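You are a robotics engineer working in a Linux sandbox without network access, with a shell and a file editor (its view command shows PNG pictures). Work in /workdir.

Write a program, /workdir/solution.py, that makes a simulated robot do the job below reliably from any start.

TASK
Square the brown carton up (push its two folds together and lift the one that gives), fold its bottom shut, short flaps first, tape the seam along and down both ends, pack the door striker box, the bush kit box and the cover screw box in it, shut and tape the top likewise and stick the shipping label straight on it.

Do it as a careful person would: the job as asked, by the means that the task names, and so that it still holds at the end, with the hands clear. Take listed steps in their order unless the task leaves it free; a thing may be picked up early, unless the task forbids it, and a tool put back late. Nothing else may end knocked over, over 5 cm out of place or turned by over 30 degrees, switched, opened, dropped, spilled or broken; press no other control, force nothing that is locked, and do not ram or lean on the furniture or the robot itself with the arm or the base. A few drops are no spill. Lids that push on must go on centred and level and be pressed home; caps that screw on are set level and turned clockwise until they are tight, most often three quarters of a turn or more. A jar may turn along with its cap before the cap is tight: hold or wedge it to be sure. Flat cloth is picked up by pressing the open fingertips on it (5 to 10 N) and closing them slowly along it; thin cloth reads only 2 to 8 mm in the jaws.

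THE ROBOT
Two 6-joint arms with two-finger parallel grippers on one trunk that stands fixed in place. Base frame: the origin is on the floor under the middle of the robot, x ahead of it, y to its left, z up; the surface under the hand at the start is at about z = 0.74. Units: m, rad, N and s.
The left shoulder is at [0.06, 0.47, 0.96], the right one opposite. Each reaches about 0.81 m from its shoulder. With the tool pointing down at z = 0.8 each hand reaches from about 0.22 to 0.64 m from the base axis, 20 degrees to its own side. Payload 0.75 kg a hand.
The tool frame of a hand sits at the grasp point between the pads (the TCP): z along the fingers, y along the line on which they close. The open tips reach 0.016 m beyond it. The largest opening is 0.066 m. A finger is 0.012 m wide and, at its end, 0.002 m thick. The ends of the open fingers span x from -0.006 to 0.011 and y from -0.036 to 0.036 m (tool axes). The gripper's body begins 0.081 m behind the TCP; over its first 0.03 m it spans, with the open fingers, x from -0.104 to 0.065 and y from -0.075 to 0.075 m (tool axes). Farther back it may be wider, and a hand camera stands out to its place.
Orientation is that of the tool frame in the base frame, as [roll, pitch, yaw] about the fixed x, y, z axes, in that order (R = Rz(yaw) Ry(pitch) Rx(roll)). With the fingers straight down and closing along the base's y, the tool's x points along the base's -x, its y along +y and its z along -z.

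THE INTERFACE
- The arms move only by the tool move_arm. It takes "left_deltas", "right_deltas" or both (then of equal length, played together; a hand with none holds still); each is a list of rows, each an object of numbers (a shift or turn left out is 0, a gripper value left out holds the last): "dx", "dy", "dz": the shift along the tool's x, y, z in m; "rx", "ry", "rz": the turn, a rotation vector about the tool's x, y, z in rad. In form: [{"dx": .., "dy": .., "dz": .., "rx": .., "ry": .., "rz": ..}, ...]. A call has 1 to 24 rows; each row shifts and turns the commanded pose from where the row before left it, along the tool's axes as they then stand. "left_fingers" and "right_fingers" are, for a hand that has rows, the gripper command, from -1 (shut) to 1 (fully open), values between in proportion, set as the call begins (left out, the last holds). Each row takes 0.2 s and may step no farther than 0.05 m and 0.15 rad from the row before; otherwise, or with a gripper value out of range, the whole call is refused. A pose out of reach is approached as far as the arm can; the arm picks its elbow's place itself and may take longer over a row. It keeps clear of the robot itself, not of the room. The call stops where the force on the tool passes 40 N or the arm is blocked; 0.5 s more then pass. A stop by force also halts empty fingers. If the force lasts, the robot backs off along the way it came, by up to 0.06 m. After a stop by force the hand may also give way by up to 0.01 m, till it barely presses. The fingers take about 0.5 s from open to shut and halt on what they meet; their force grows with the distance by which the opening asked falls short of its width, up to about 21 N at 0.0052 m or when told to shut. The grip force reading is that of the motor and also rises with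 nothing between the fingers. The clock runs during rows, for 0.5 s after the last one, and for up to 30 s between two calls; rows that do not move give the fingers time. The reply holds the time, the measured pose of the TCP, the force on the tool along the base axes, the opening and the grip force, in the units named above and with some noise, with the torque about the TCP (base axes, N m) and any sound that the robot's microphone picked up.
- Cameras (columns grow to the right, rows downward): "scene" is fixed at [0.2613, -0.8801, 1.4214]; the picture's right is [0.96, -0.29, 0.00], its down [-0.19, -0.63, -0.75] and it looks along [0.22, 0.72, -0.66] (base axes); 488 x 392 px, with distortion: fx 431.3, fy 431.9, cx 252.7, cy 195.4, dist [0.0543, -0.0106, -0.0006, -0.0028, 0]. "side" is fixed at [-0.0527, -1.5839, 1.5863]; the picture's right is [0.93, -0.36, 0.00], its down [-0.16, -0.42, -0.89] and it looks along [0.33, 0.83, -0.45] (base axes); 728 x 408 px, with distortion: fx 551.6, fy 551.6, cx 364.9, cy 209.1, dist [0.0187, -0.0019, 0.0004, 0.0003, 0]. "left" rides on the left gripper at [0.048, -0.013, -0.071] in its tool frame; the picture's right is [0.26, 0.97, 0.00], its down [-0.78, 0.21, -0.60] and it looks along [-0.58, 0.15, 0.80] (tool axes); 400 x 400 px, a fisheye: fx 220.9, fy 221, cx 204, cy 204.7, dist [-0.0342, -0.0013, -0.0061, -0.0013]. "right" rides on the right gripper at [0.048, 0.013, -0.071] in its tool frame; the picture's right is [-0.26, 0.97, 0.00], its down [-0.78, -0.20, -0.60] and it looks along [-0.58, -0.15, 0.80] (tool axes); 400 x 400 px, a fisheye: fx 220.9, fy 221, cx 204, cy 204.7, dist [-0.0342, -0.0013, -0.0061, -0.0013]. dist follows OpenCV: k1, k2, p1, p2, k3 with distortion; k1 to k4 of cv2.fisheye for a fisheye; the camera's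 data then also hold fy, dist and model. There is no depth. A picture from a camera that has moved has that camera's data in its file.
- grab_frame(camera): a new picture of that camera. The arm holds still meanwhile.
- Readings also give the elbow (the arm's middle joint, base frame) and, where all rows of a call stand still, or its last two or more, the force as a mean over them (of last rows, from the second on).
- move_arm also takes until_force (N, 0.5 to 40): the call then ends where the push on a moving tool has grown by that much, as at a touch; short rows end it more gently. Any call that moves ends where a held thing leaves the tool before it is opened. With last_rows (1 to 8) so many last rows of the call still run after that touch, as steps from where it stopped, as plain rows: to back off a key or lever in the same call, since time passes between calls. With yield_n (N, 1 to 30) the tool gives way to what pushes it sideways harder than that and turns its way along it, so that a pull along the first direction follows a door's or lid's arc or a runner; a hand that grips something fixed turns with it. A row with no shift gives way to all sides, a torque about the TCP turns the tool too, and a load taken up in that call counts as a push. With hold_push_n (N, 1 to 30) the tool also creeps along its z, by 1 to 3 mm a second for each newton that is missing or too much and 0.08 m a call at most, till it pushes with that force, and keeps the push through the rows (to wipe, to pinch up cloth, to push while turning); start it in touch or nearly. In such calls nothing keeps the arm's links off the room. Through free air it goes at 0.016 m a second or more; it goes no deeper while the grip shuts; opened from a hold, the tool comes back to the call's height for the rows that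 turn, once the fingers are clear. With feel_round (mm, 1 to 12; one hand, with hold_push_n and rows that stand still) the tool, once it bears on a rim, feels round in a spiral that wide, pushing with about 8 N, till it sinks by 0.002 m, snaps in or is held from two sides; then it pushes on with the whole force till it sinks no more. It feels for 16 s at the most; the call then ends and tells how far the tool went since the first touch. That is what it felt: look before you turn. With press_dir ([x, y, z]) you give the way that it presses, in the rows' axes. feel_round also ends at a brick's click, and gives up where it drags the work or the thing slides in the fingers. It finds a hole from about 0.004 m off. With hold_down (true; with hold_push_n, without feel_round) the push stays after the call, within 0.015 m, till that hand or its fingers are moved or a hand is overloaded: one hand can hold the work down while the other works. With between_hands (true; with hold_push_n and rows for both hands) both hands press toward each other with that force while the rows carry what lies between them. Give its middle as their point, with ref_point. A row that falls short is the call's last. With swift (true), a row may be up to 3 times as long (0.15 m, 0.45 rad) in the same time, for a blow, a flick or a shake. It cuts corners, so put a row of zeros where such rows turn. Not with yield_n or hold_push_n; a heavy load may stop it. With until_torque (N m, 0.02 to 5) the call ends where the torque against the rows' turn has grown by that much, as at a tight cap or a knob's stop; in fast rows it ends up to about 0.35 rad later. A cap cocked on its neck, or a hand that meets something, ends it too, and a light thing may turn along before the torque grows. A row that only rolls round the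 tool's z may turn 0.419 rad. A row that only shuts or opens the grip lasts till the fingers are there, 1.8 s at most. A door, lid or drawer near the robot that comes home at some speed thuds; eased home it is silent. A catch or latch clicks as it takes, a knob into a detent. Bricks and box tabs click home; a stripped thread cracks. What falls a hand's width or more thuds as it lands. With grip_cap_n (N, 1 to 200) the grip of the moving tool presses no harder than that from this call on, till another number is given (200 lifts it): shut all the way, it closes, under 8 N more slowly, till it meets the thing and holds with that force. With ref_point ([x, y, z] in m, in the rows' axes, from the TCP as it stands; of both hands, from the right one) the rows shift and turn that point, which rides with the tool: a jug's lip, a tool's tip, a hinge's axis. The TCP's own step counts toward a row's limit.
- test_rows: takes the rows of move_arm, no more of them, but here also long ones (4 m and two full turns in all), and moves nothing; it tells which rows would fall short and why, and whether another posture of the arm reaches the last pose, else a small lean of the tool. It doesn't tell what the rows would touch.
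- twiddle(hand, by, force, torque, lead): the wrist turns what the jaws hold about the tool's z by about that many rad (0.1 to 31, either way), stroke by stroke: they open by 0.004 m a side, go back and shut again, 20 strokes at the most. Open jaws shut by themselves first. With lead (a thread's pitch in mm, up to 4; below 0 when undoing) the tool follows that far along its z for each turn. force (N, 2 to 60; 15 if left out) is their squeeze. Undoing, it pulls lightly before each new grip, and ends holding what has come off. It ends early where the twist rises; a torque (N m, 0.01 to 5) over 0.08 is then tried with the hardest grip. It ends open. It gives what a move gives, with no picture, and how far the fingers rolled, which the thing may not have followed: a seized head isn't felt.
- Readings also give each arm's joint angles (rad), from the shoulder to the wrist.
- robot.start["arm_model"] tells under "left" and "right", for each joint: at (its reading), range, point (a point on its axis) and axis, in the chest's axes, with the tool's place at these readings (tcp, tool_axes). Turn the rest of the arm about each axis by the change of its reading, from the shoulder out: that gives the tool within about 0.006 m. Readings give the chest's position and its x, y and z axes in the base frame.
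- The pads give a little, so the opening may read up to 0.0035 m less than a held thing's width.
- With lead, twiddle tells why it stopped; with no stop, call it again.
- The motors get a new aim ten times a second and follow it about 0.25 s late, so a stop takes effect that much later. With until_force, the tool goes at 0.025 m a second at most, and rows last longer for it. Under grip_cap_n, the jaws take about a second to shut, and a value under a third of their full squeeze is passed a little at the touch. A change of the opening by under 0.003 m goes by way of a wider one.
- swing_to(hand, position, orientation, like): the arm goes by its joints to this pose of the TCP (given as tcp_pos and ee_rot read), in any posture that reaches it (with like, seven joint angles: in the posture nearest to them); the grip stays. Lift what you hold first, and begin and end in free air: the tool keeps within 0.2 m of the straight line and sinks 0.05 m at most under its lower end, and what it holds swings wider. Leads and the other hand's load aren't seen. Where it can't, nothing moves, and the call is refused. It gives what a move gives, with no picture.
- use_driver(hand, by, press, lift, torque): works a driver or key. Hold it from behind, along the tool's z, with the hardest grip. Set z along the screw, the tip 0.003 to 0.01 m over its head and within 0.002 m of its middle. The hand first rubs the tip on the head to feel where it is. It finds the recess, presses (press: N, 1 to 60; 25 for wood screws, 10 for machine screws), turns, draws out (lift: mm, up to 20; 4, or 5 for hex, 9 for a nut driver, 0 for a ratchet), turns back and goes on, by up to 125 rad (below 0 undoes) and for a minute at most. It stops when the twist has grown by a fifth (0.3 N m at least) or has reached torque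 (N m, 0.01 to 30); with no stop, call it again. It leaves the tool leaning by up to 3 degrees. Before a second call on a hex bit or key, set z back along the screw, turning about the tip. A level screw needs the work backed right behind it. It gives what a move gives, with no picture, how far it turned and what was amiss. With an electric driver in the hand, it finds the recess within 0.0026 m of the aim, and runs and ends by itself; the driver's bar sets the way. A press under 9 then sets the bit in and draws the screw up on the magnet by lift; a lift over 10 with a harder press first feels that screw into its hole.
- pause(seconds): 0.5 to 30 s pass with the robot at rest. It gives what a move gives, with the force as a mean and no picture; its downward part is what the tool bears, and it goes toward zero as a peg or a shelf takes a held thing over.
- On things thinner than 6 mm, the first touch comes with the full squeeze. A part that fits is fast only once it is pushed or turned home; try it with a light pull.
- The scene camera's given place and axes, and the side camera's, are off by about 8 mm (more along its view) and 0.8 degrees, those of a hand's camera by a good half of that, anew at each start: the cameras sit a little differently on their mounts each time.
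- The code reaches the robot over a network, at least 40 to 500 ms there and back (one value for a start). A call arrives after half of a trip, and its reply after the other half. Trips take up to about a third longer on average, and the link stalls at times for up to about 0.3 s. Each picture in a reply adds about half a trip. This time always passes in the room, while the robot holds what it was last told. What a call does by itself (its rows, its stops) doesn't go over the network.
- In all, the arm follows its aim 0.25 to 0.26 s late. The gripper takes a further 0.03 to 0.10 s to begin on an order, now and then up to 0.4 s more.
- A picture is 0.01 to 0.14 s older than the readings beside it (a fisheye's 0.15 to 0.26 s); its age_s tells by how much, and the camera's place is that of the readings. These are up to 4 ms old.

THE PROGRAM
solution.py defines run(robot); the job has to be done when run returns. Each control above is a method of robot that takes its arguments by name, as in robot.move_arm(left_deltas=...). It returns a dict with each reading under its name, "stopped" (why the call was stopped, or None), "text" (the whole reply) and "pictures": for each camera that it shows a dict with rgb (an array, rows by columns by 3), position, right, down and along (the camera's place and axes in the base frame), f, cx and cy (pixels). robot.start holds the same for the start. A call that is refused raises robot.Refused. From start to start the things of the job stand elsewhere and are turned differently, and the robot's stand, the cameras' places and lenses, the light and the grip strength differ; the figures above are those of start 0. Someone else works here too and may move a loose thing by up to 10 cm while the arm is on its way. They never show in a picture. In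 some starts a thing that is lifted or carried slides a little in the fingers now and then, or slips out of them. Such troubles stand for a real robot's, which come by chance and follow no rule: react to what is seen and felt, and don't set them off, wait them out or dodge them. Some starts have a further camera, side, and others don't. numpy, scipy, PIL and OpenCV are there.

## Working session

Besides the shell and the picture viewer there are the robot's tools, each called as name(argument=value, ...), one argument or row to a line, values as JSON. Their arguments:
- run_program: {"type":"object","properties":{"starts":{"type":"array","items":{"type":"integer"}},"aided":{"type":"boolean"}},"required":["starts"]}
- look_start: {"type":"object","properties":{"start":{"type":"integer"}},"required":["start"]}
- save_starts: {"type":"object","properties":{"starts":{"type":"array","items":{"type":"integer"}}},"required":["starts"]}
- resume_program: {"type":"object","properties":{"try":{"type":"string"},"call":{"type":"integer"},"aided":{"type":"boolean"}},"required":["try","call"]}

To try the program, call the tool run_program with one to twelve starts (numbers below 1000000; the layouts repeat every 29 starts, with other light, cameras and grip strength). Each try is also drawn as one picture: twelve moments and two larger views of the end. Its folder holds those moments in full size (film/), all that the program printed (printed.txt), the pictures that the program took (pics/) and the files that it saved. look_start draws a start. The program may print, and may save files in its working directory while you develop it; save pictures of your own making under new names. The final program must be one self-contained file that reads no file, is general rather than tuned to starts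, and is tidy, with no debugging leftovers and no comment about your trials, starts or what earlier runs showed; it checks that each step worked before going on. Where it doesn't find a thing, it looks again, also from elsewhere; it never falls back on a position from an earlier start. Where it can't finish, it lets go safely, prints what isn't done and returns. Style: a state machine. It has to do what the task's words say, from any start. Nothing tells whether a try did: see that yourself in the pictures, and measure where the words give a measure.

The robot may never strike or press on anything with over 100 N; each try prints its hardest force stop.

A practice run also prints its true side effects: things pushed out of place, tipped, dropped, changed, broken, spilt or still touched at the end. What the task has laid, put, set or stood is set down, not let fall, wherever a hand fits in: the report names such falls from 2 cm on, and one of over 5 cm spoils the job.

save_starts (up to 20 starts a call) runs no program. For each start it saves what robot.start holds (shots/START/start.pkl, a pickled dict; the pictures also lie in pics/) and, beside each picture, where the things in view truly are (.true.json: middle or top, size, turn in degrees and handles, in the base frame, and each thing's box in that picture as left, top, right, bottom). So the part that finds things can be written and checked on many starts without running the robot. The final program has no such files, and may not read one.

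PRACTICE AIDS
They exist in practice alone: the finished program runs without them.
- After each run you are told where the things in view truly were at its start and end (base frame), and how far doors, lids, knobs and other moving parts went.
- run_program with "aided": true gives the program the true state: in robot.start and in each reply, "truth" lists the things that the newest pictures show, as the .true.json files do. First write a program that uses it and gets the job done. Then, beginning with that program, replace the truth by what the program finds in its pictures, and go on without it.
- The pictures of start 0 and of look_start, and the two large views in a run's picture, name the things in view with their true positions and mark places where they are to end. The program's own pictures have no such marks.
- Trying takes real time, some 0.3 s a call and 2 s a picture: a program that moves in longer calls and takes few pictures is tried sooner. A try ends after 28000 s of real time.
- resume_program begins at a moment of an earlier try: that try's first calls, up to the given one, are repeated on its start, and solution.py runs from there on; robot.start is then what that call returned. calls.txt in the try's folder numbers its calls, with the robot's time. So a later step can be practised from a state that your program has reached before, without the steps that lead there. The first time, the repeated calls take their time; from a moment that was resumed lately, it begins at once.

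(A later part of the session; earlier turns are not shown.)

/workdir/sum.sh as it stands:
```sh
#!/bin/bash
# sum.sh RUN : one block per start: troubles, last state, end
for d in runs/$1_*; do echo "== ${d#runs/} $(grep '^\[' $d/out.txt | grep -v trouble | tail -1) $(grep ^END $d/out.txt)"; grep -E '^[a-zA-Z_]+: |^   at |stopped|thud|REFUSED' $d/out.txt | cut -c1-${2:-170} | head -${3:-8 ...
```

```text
truly, at the start (base frame, m): door striker box middle [0.399, 0.237, 0.761], turned -180.0 degrees; brown carton inside top [0.5, -0.124, 0.818], turned 162.0 degrees; bush kit box middle [0.317, 0.129, 0.758], turned -53.0 degrees; cover screw box middle [0.415, 0.065, 0.755], turned 98.0 degrees; shipping label middle [0.615, 0.149, 0.815], turned -118.0 degrees; brown carton back wall middle [0.344, -0.12, 0.751], turned to 178.0 degrees (shut 90.0, open 0.0); brown carton back top flap middle [0.316, -0.204, 0.751], turned to 0.0 degrees (shut 90.0, open 0.0); brown carton right top flap middle [0.284, -0.19, 0.744], turned to -0.0 degrees (shut 90.0, open 0.0); brown carton back bottom flap middle [0.371, -0.035, 0.751], turned to 0.0 degrees (shut 90.0, open 0.0); brown carton right bottom flap middle [0.337, -0.028, 0.744], turned to -0.0 degrees (shut 90.0, open 0.0); brown carton front top flap middle [0.459, -0.251, 0.742], turned to 0.0 degrees (shut 90.0, open 0.0); brown carton left wall middle [0.52, -0.177, 0.748], turned to 2.0 degrees (shut 90.0, open 0.0); brown carton front bottom flap middle [0.514, -0.082, 0.742], turned to 0.0 degrees (shut 90.0, open 0.0); brown carton left top flap middle [0.493, -0.258, 0.748], turned to 0.0 degrees (shut 90.0, open 0.0); brown carton left bottom flap middle [0.546, -0.096, 0.748], turned to 0.0 degrees (shut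 90.0, open 0.0); label feeder middle [0.644, 0.133, 0.777], turned -118.0 degrees
truly, at the end (base frame, m): door striker box middle [0.399, 0.237, 0.761], turned -180.0 degrees; brown carton inside top [0.5, -0.124, 0.818], turned 162.0 degrees; bush kit box middle [0.317, 0.129, 0.758], turned -53.0 degrees; cover screw box middle [0.415, 0.065, 0.755], turned 98.0 degrees; shipping label middle [0.615, 0.149, 0.815], turned -118.0 degrees; brown carton back top flap middle [0.316, -0.204, 0.751], turned to 0.0 degrees (shut 90.0, open 0.0); brown carton right top flap middle [0.284, -0.19, 0.744], turned to -0.0 degrees (shut 90.0, open 0.0); red tape gun middle [0.484, -0.516, 0.769], turned 10.0 degrees; brown carton front top flap middle [0.459, -0.251, 0.742], turned to 0.0 degrees (shut 90.0, open 0.0)
truly, parts that move: brown carton back wall turns from 90 (shut) to 0 (open) degrees: 178 at the start, 178 to 178 on the way, 178 at the end; brown carton back top flap turns from 90 (shut) to 0 (open) degrees: 0 at the start, 0 to 0 on the way, 0 at the end; brown carton right top flap turns from 90 (shut) to 0 (open) degrees: -0 at the start, -0 to -0 on the way, -0 at the end; brown carton back bottom flap turns from 90 (shut) to 0 (open) degrees: 0 at the start, 0 to 0 on the way, 0 at the end; brown carton right bottom flap turns from 90 (shut) to 0 (open) degrees: -0 at the start, -0 to -0 on the way, -0 at the end; brown carton front top flap turns from 90 (shut) to 0 (open) degrees: 0 at the start, 0 to 0 on the way, 0 at the end; brown carton left wall turns from 90 (shut) to 0 (open) degrees: 2 at the start, 2 to 2 on the way, 2 at the end; brown carton front bottom flap turns from 90 (shut) to 0 (open) degrees: 0 at the start, 0 to 0 on the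 way, 0 at the end

start 81: the program ran to its end; ended at 1271 s after 754 calls; force stops 0; side effects: none; picture: runs/096_start81/film.png
truly, at the start (base frame, m): door striker box middle [0.303, 0.235, 0.761], turned 82.0 degrees; brown carton inside top [0.488, -0.071, 0.818], turned 179.0 degrees; bush kit box middle [0.441, 0.064, 0.758], turned -81.0 degrees; cover screw box middle [0.456, 0.191, 0.755], turned -172.0 degrees; shipping label middle [0.538, 0.13, 0.815], turned -90.0 degrees; brown carton back top flap middle [0.336, -0.202, 0.751], turned to 0.0 degrees (shut 90.0, open 0.0); brown carton back wall middle [0.337, -0.113, 0.751], turned to 178.0 degrees (shut 90.0, open 0.0); brown carton front top flap middle [0.486, -0.204, 0.742], turned to 0.0 degrees (shut 90.0, open 0.0); brown carton right top flap middle [0.301, -0.198, 0.744], turned to -0.0 degrees (shut 90.0, open 0.0); brown carton left top flap middle [0.521, -0.201, 0.748], turned to 0.0 degrees (shut 90.0, open 0.0); brown carton left wall middle [0.522, -0.116, 0.748], turned to 2.0 degrees (shut 90.0, open 0.0); brown carton back bottom flap middle [0.339, -0.025, 0.751], turned to 0.0 degrees (shut 90.0, open 0.0); brown carton front bottom flap middle [0.489, -0.027, 0.742], turned to 0.0 degrees (shut 90.0, open 0.0); brown carton left bottom flap middle [0.524, -0.031, 0.748], turned to 0.0 degrees (shut 90.0, open 0.0); label feeder middle [0.571, 0.13, 0.777], turned -90.0 degrees; red tape gun middle [0.434, -0.516, 0.769], turned 10.0 degrees
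truly, at the end (base frame, m): brown carton middle [0.431, -0.041, 0.792], turned -58.0 degrees; door striker box middle [0.411, -0.134, 0.768], turned -148.0 degrees; brown carton inside top [0.366, -0.082, 0.748], turned -58.0 degrees; bush kit box middle [0.36, -0.014, 0.765], turned -148.0 degrees; cover screw box middle [0.395, -0.069, 0.758], turned -147.0 degrees; shipping label middle [0.4, -0.061, 0.845], turned -150.0 degrees; brown carton right top flap middle [0.406, -0.147, 0.839], turned to 90.0 degrees (shut 90.0, open 0.0); brown carton back top flap middle [0.336, -0.107, 0.843], turned to 89.8 degrees (shut 90.0, open 0.0); brown carton back wall middle [0.304, -0.127, 0.792], turned to 92.0 degrees (shut 90.0, open 0.0); red tape gun middle [0.436, -0.517, 0.769], turned 10.0 degrees; brown carton right wall middle [0.427, -0.179, 0.792], turned to 88.0 degrees (shut 90.0, open 0.0); brown carton front top flap middle [0.399, -0.062, 0.843], turned to 90.3 degrees (shut 90.0, open 0.0)
truly, parts that move: brown carton back top flap turns from 90 (shut) to 0 (open) degrees: 0 at the start, -0.6 to 90.3 on the way, 89.8 at the end; brown carton back wall turns from 90 (shut) to 0 (open) degrees: 178 at the start, 50.5 to 178 on the way, 92 at the end; brown carton front top flap turns from 90 (shut) to 0 (open) degrees: 0 at the start, -0.4 to 90.3 on the way, 90.3 at the end; brown carton right top flap turns from 90 (shut) to 0 (open) degrees: -0 at the start, -0.1 to 127.7 on the way, 90 at the end; brown carton left top flap turns from 90 (shut) to 0 (open) degrees: 0 at the start, 0 to 124.2 on the way, 90 at the end; brown carton left wall turns from 90 (shut) to 0 (open) degrees: 2 at the start, 2 to 129.5 on the way, 88 at the end; brown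 carton back bottom flap turns from 90 (shut) to 0 (open) degrees: 0 at the start, -1.5 to 90.3 on the way, 90 at the end; brown carton front bottom flap turns from 90 (shut) to 0 (open) degrees: 0 at the start, -1.5 to 90.3 on the way, 90 at the end

start 82: the program ran to its end; ended at 754 s after 404 calls; force stops 0; side effects: none; picture: runs/096_start82/film.png
truly, at the start (base frame, m): brown carton middle [0.49, -0.175, 0.742], turned -90.0 degrees; door striker box middle [0.355, 0.095, 0.761], turned 76.0 degrees; brown carton inside top [0.445, -0.175, 0.818], turned -90.0 degrees; bush kit box middle [0.458, 0.003, 0.758], turned -174.0 degrees; cover screw box middle [0.453, 0.1, 0.755], turned -3.0 degrees; shipping label middle [0.638, 0.08, 0.815], turned -90.0 degrees; brown carton back bottom flap middle [0.401, -0.325, 0.751], turned to 0.0 degrees (shut 90.0, open 0.0); brown carton back wall middle [0.49, -0.325, 0.751], turned to 178.0 degrees (shut 90.0, open 0.0); brown carton right bottom flap middle [0.405, -0.36, 0.744], turned to -0.0 degrees (shut 90.0, open 0.0); brown carton right wall middle [0.49, -0.36, 0.744], turned to 2.0 degrees (shut 90.0, open 0.0); brown carton front bottom flap middle [0.401, -0.175, 0.742], turned to 0.0 degrees (shut 90.0, open 0.0); brown carton left bottom flap middle [0.405, -0.14, 0.748], turned to 0.0 degrees (shut 90.0, open 0.0); brown carton back top flap middle [0.579, -0.325, 0.751], turned to 0.0 degrees (shut 90.0, open 0.0); brown carton left wall middle [0.49, -0.14, 0.748], turned to 2.0 degrees (shut 90.0, open 0.0); brown carton right top flap middle [0.575, -0.36, 0.744], turned to -0.0 degrees (shut 90.0, open 0.0); brown carton front top flap middle [0.579, -0.175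, 0.742], turned to 0.0 degrees (shut 90.0, open 0.0)
truly, at the end (base frame, m): brown carton middle [0.49, -0.175, 0.742], turned -90.0 degrees; door striker box middle [0.355, 0.095, 0.761], turned 76.0 degrees; brown carton inside top [0.445, -0.175, 0.818], turned -90.0 degrees; bush kit box middle [0.458, 0.003, 0.758], turned -174.0 degrees; cover screw box middle [0.453, 0.1, 0.755], turned -3.0 degrees; shipping label middle [0.638, 0.08, 0.815], turned -90.0 degrees; brown carton back bottom flap middle [0.401, -0.325, 0.751], turned to 0.0 degrees (shut 90.0, open 0.0); brown carton right bottom flap middle [0.405, -0.36, 0.744], turned to -0.0 degrees (shut 90.0, open 0.0); brown carton back wall middle [0.49, -0.325, 0.751], turned to 178.0 degrees (shut 90.0, open 0.0); brown carton right wall middle [0.49, -0.36, 0.744], turned to 2.0 degrees (shut 90.0, open 0.0); brown carton front bottom flap middle [0.401, -0.175, 0.742], turned to 0.0 degrees (shut 90.0, open 0.0)
truly, parts that move: brown carton back bottom flap turns from 90 (shut) to 0 (open) degrees: 0 at the start, 0 to 0 on the way, 0 at the end; brown carton back wall turns from 90 (shut) to 0 (open) degrees: 178 at the start, 178 to 178 on the way, 178 at the end; brown carton right bottom flap turns from 90 (shut) to 0 (open) degrees: -0 at the start, -0 to -0 on the way, -0 at the end; brown carton right wall turns from 90 (shut) to 0 (open) degrees: 2 at the start, 2 to 2 on the way, 2 at the end; brown carton front bottom flap turns from 90 (shut) to 0 (open) degrees: 0 at the start, 0 to 0 on the way, 0 at the end; brown carton left bottom flap turns from 90 (shut) to 0 (open) degrees: 0 at the start, 0 to 0 on the way, 0 at the end; brown carton back top flap turns from 90 (shut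) to 0 (open) degrees: 0 at the start, 0 to 0 on the way, 0 at the end; brown carton left wall turns from 90 (shut) to 0 (open) degrees: 2 at the start, 2 to 2 on the way, 2 at the end

start 83: the program ran to its end; ended at 1411 s after 695 calls; force stops 0; side effects: none; picture: runs/096_start83/film.png
truly, at the start (base frame, m): brown carton middle [0.428, -0.164, 0.742], turned -103.0 degrees; door striker box middle [0.328, 0.068, 0.761], turned -147.0 degrees; brown carton inside top [0.385, -0.154, 0.818], turned -103.0 degrees; bush kit box middle [0.397, 0.194, 0.758], turned 42.0 degrees; cover screw box middle [0.505, 0.289, 0.755], turned 134.0 degrees; shipping label middle [0.505, 0.102, 0.815], turned -105.0 degrees; brown carton left bottom flap middle [0.353, -0.111, 0.748], turned to 0.0 degrees (shut 90.0, open 0.0); brown carton front bottom flap middle [0.342, -0.144, 0.742], turned to 0.0 degrees (shut 90.0, open 0.0); brown carton left wall middle [0.436, -0.13, 0.748], turned to 2.0 degrees (shut 90.0, open 0.0); brown carton back bottom flap middle [0.308, -0.29, 0.751], turned to 0.0 degrees (shut 90.0, open 0.0); label feeder middle [0.536, 0.093, 0.777], turned -105.0 degrees; brown carton back wall middle [0.395, -0.31, 0.751], turned to 178.0 degrees (shut 90.0, open 0.0); brown carton left top flap middle [0.519, -0.149, 0.748], turned to 0.0 degrees (shut 90.0, open 0.0); brown carton right bottom flap middle [0.304, -0.325, 0.744], turned to -0.0 degrees (shut 90.0, open 0.0); brown carton front top flap middle [0.515, -0.184, 0.742], turned to 0.0 degrees (shut 90.0, open 0.0); brown carton back top flap middle [0.481, -0.33, 0.751], turned to 0.0 degrees (shut 90.0, open 0.0)
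truly, at the end (base frame, m): brown carton middle [0.431, -0.039, 0.792], turned -57.0 degrees; door striker box middle [0.411, -0.132, 0.768], turned -148.0 degrees; bush kit box middle [0.362, -0.014, 0.765], turned 33.0 degrees; cover screw box middle [0.394, -0.066, 0.758], turned 33.0 degrees; shipping label middle [0.399, -0.061, 0.845], turned -149.0 degrees; brown carton right top flap middle [0.407, -0.146, 0.839], turned to 90.0 degrees (shut 90.0, open 0.0); brown carton back top flap middle [0.337, -0.106, 0.843], turned to 89.7 degrees (shut 90.0, open 0.0); brown carton back wall middle [0.305, -0.127, 0.792], turned to 92.3 degrees (shut 90.0, open 0.0); brown carton right wall middle [0.428, -0.177, 0.792], turned to 87.7 degrees (shut 90.0, open 0.0); red tape gun middle [0.484, -0.521, 0.769], turned 10.0 degrees; brown carton front top flap middle [0.399, -0.06, 0.843], turned to 90.3 degrees (shut 90.0, open 0.0)
truly, parts that move: brown carton left bottom flap turns from 90 (shut) to 0 (open) degrees: 0 at the start, 0 to 127.1 on the way, 89.7 at the end; brown carton front bottom flap turns from 90 (shut) to 0 (open) degrees: 0 at the start, 0 to 90.3 on the way, 90 at the end; brown carton left wall turns from 90 (shut) to 0 (open) degrees: 2 at the start, 2 to 129.8 on the way, 87.7 at the end; brown carton back bottom flap turns from 90 (shut) to 0 (open) degrees: 0 at the start, -0.1 to 90.3 on the way, 90 at the end; brown carton back wall turns from 90 (shut) to 0 (open) degrees: 178 at the start, 50.2 to 178 on the way, 92.3 at the end; brown carton left top flap turns from 90 (shut) to 0 (open) degrees: 0 at the start, 0 to 124 on the way, 90 at the end; brown carton right bottom flap turns from 90 (shut) to 0 (open) degrees: -0 at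 the start, -0 to 126.9 on the way, 89.7 at the end; brown carton front top flap turns from 90 (shut) to 0 (open) degrees: 0 at the start, -0.7 to 90.3 on the way, 90.3 at the end

start 86: the program ran to its end; ended at 1236 s after 685 calls; force stops 0; side effects: none; picture: runs/096_start86/film.png
truly, at the start (base frame, m): brown carton middle [0.417, -0.089, 0.742], turned -97.0 degrees; door striker box middle [0.307, 0.131, 0.761], turned 86.0 degrees; brown carton inside top [0.372, -0.084, 0.818], turned -97.0 degrees; bush kit box middle [0.53, 0.106, 0.758], turned -165.0 degrees; cover screw box middle [0.39, 0.162, 0.755], turned -47.0 degrees; shipping label middle [0.574, 0.247, 0.815], turned -62.0 degrees; brown carton back wall middle [0.397, -0.238, 0.751], turned to 178.0 degrees (shut 90.0, open 0.0); brown carton back bottom flap middle [0.309, -0.226, 0.751], turned to 0.0 degrees (shut 90.0, open 0.0); brown carton right wall middle [0.393, -0.273, 0.744], turned to 2.0 degrees (shut 90.0, open 0.0); brown carton right bottom flap middle [0.309, -0.262, 0.744], turned to -0.0 degrees (shut 90.0, open 0.0); brown carton back top flap middle [0.485, -0.249, 0.751], turned to 0.0 degrees (shut 90.0, open 0.0); brown carton front bottom flap middle [0.329, -0.078, 0.742], turned to 0.0 degrees (shut 90.0, open 0.0); brown carton left wall middle [0.421, -0.054, 0.748], turned to 2.0 degrees (shut 90.0, open 0.0); brown carton left bottom flap middle [0.337, -0.043, 0.748], turned to 0.0 degrees (shut 90.0, open 0.0); brown carton right top flap middle [0.477, -0.284, 0.744], turned to -0.0 degrees (shut 90.0, open 0.0); brown carton front top flap middle [0.505, -0.101, 0.742], turned to 0.0 degrees (shut 90.0, open 0.0)
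truly, at the end (base frame, m): brown carton middle [0.436, -0.046, 0.792], turned -59.0 degrees; door striker box middle [0.415, -0.134, 0.768], turned 31.0 degrees; brown carton inside top [0.37, -0.086, 0.748], turned -59.0 degrees; bush kit box middle [0.368, -0.018, 0.765], turned -148.0 degrees; cover screw box middle [0.398, -0.072, 0.758], turned -148.0 degrees; shipping label middle [0.406, -0.065, 0.845], turned -151.0 degrees; brown carton right top flap middle [0.409, -0.151, 0.839], turned to 90.0 degrees (shut 90.0, open 0.0); brown carton back top flap middle [0.34, -0.11, 0.843], turned to 89.8 degrees (shut 90.0, open 0.0); brown carton back wall middle [0.307, -0.129, 0.792], turned to 91.9 degrees (shut 90.0, open 0.0); brown carton right wall middle [0.429, -0.184, 0.792], turned to 88.1 degrees (shut 90.0, open 0.0); red tape gun middle [0.491, -0.467, 0.769], turned 11.0 degrees; brown carton front top flap middle [0.404, -0.066, 0.843], turned to 90.3 degrees (shut 90.0, open 0.0)
truly, parts that move: brown carton back wall turns from 90 (shut) to 0 (open) degrees: 178 at the start, 50.3 to 178 on the way, 91.9 at the end; brown carton back bottom flap turns from 90 (shut) to 0 (open) degrees: 0 at the start, -0.1 to 90.3 on the way, 90 at the end; brown carton right wall turns from 90 (shut) to 0 (open) degrees: 2 at the start, 2 to 129.7 on the way, 88.1 at the end; brown carton right bottom flap turns from 90 (shut) to 0 (open) degrees: -0 at the start, -0 to 127.3 on the way, 89.7 at the end; brown carton back top flap turns from 90 (shut) to 0 (open) degrees: 0 at the start, -0.7 to 90.3 on the way, 89.8 at the end; brown carton front bottom flap turns from 90 (shut) to 0 (open) degrees: 0 at the start, 0 to 90.3 on the way, 90 at the end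; brown carton left wall turns from 90 (shut) to 0 (open) degrees: 2 at the start, 2 to 129.7 on the way, 88.1 at the end; brown carton left bottom flap turns from 90 (shut) to 0 (open) degrees: 0 at the start, 0 to 126.5 on the way, 89.7 at the end
```

```bash
cd /workdir; ./sum.sh 096; wc -l src/*.py
```

```text
== 096_start66 [57] press_label #834 t1419 r1780 END t1458 r1814 left: 0
lay_gun_down: the right hand cannot follow its path at [ 0.564 -0.605  0.784]
   at Trouble [('lay_gun_down', 682), ('tip_gun', 569), ('tracks', -1142)]
check_tape: the tape has a gap
   at Trouble [('check_tape', 715)]
tape_near_end: the tape does not take on the carton
   at Trouble [('tape_near_end', 619)]
check_tape: the tape has a gap
   at Trouble [('check_tape', 715)]
== 096_start68 [43] press_label #739 t1192 r1546 END t1226 r1584 left: 0
check_tape: the tape has a gap
   at Trouble [('check_tape', 715)]
== 096_start69 [35] press_label #628 t1059 r1297 END t1091 r1334 left: 0
== 096_start70 [16] give_up #304 t440 r422 END t455 r435 left: 8
make_room: the door striker box does not keep its place
   at Trouble [('make_room', 121), ('park', 195), ('pick', 230)]
make_room: the door striker box does not keep its place
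   at Trouble [('make_room', 121), ('park', 195), ('pick', 230)]
make_room: the door striker box does not keep its place
   at Trouble [('make_room', 121), ('park', 195), ('pick', 230)]
make_room: the door striker box does not keep its place
   at Trouble [('make_room', 121), ('park', 195), ('pick', 230)]
== 096_start72 [50] press_label #938 t1595 r1935 END t1630 r1969 left: 0
  #353 L680 r(475,-552,850)e(23,43,72)F(-1,0,-4)g0.0 heard: thud stopped in row 13 (right hand): the held thing left the tool; the commanded pose is now the measured one
lay_gun_down: a move was stopped: stopped in row 13 (right hand): the held thing left the tool; the commanded pose is now the measured one
   at Trouble [('lay_gun_down', 680), ('go', -1132)]
right_gun: the tape gun is nowhere to be seen
   at Trouble [('right_gun', 688), ('sight_fallen_gun', -297)]
right_gun: the tape gun is nowhere to be seen
   at Trouble [('right_gun', 688), ('sight_fallen_gun', -297)]
== 096_start76 [48] recover #728 t1145 r1469 END t1145 r1472 left: 3
tape_seam: the tape does not run on along the seam
   at Trouble [('tape_seam', 643), ('roll_to', 628)]
check_tape: the tape has a gap
   at Trouble [('check_tape', 715)]
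tape_near_end: the tape does not take on the carton
   at Trouble [('tape_near_end', 619)]
lay_gun_down: the right hand cannot follow its path at [ 0.564 -0.608  0.78 ]
   at Trouble [('lay_gun_down', 682), ('tip_gun', 569), ('tracks', -1142)]
== 096_start77 [49] give_up #877 t1302 r1418 END t1314 r1427 left: 4
  #364 L402 l(313,190,872)e(5,-60,-40)F(0,0,0)g65.9 r(367,-190,872)e(-10,62,-42)F(0,0,-1)g3.8 stopped in row 24 (left hand): the force on the tool passed its limit at 40 
turn_over: a move was stopped: stopped in row 24 (left hand): the force on the tool passed its limit at 40 N (the readings are from after the stop); the commanded pose is
   at Trouble [('turn_over', 733), ('clamp_along', 402), ('go', -1132)]
pack: the cover screw box cannot be gripped where it is
   at Trouble [('pack', 754), ('park', 195), ('pick', 223)]
pack: the bush kit box cannot be gripped where it is
   at Trouble [('pack', 754), ('park', 195), ('pick', 223)]
== 096_start79 [14] give_up #406 t762 r685 END t774 r694 left: 8
survey: the leaflet is nowhere to be seen
   at Trouble [('survey', 53), ('search', -357)]
survey: the leaflet is nowhere to be seen
   at Trouble [('survey', 53), ('search', -357)]
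survey: the leaflet is nowhere to be seen
   at Trouble [('survey', 53), ('search', -357)]
survey: the leaflet is nowhere to be seen
   at Trouble [('survey', 53), ('search', -357)]
== 096_start81 [41] press_label #731 t1239 r1460 END t1270 r1499 left: 0
survey: the pictures of the flat carton do not agree
   at Trouble [('survey', 48), ('learn_arms', 1002), ('learn_arms', -279)]
== 096_start82 [14] give_up #397 t742 r684 END t754 r694 left: 8
survey: the leaflet is nowhere to be seen
   at Trouble [('survey', 53), ('search', -357)]
survey: the leaflet is nowhere to be seen
   at Trouble [('survey', 53), ('search', -357)]
survey: the leaflet is nowhere to be seen
   at Trouble [('survey', 53), ('search', -357)]
survey: the leaflet is nowhere to be seen
   at Trouble [('survey', 53), ('search', -357)]
== 096_start83 [40] press_label #672 t1370 r1633 END t1411 r1674 left: 0
make_room: the fingers missed the door striker box
   at Trouble [('make_room', 121), ('park', 195), ('pick', 237)]
== 096_start86 [39] press_label #657 t1195 r1462 END t1236 r1509 left: 0
make_room: the fingers missed the cover screw box
   at Trouble [('make_room', 121), ('park', 195), ('pick', 237)]
   249 src/a_kin.py
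   135 src/b_move.py
    34 src/base0.py
    49 src/bot0.py
    72 src/c_cam.py
    35 src/cam0.py
    12 src/crop.py
   191 src/d_room.py
    97 src/e_shapes.py
   320 src/f_see.py
    32 src/fitcal.py
   188 src/g_look.py
   247 src/h_poses.py
   921 src/i_job.py
    52 src/kin.py
    58 src/lab.py
    87 src/lib0.py
    15 src/mont.py
    19 src/plan_view.py
    24 src/plotlay.py
    63 src/pnp.py
     7 src/replan.py
    11 src/why.py
   105 src/wrap.py
  3023 total
```

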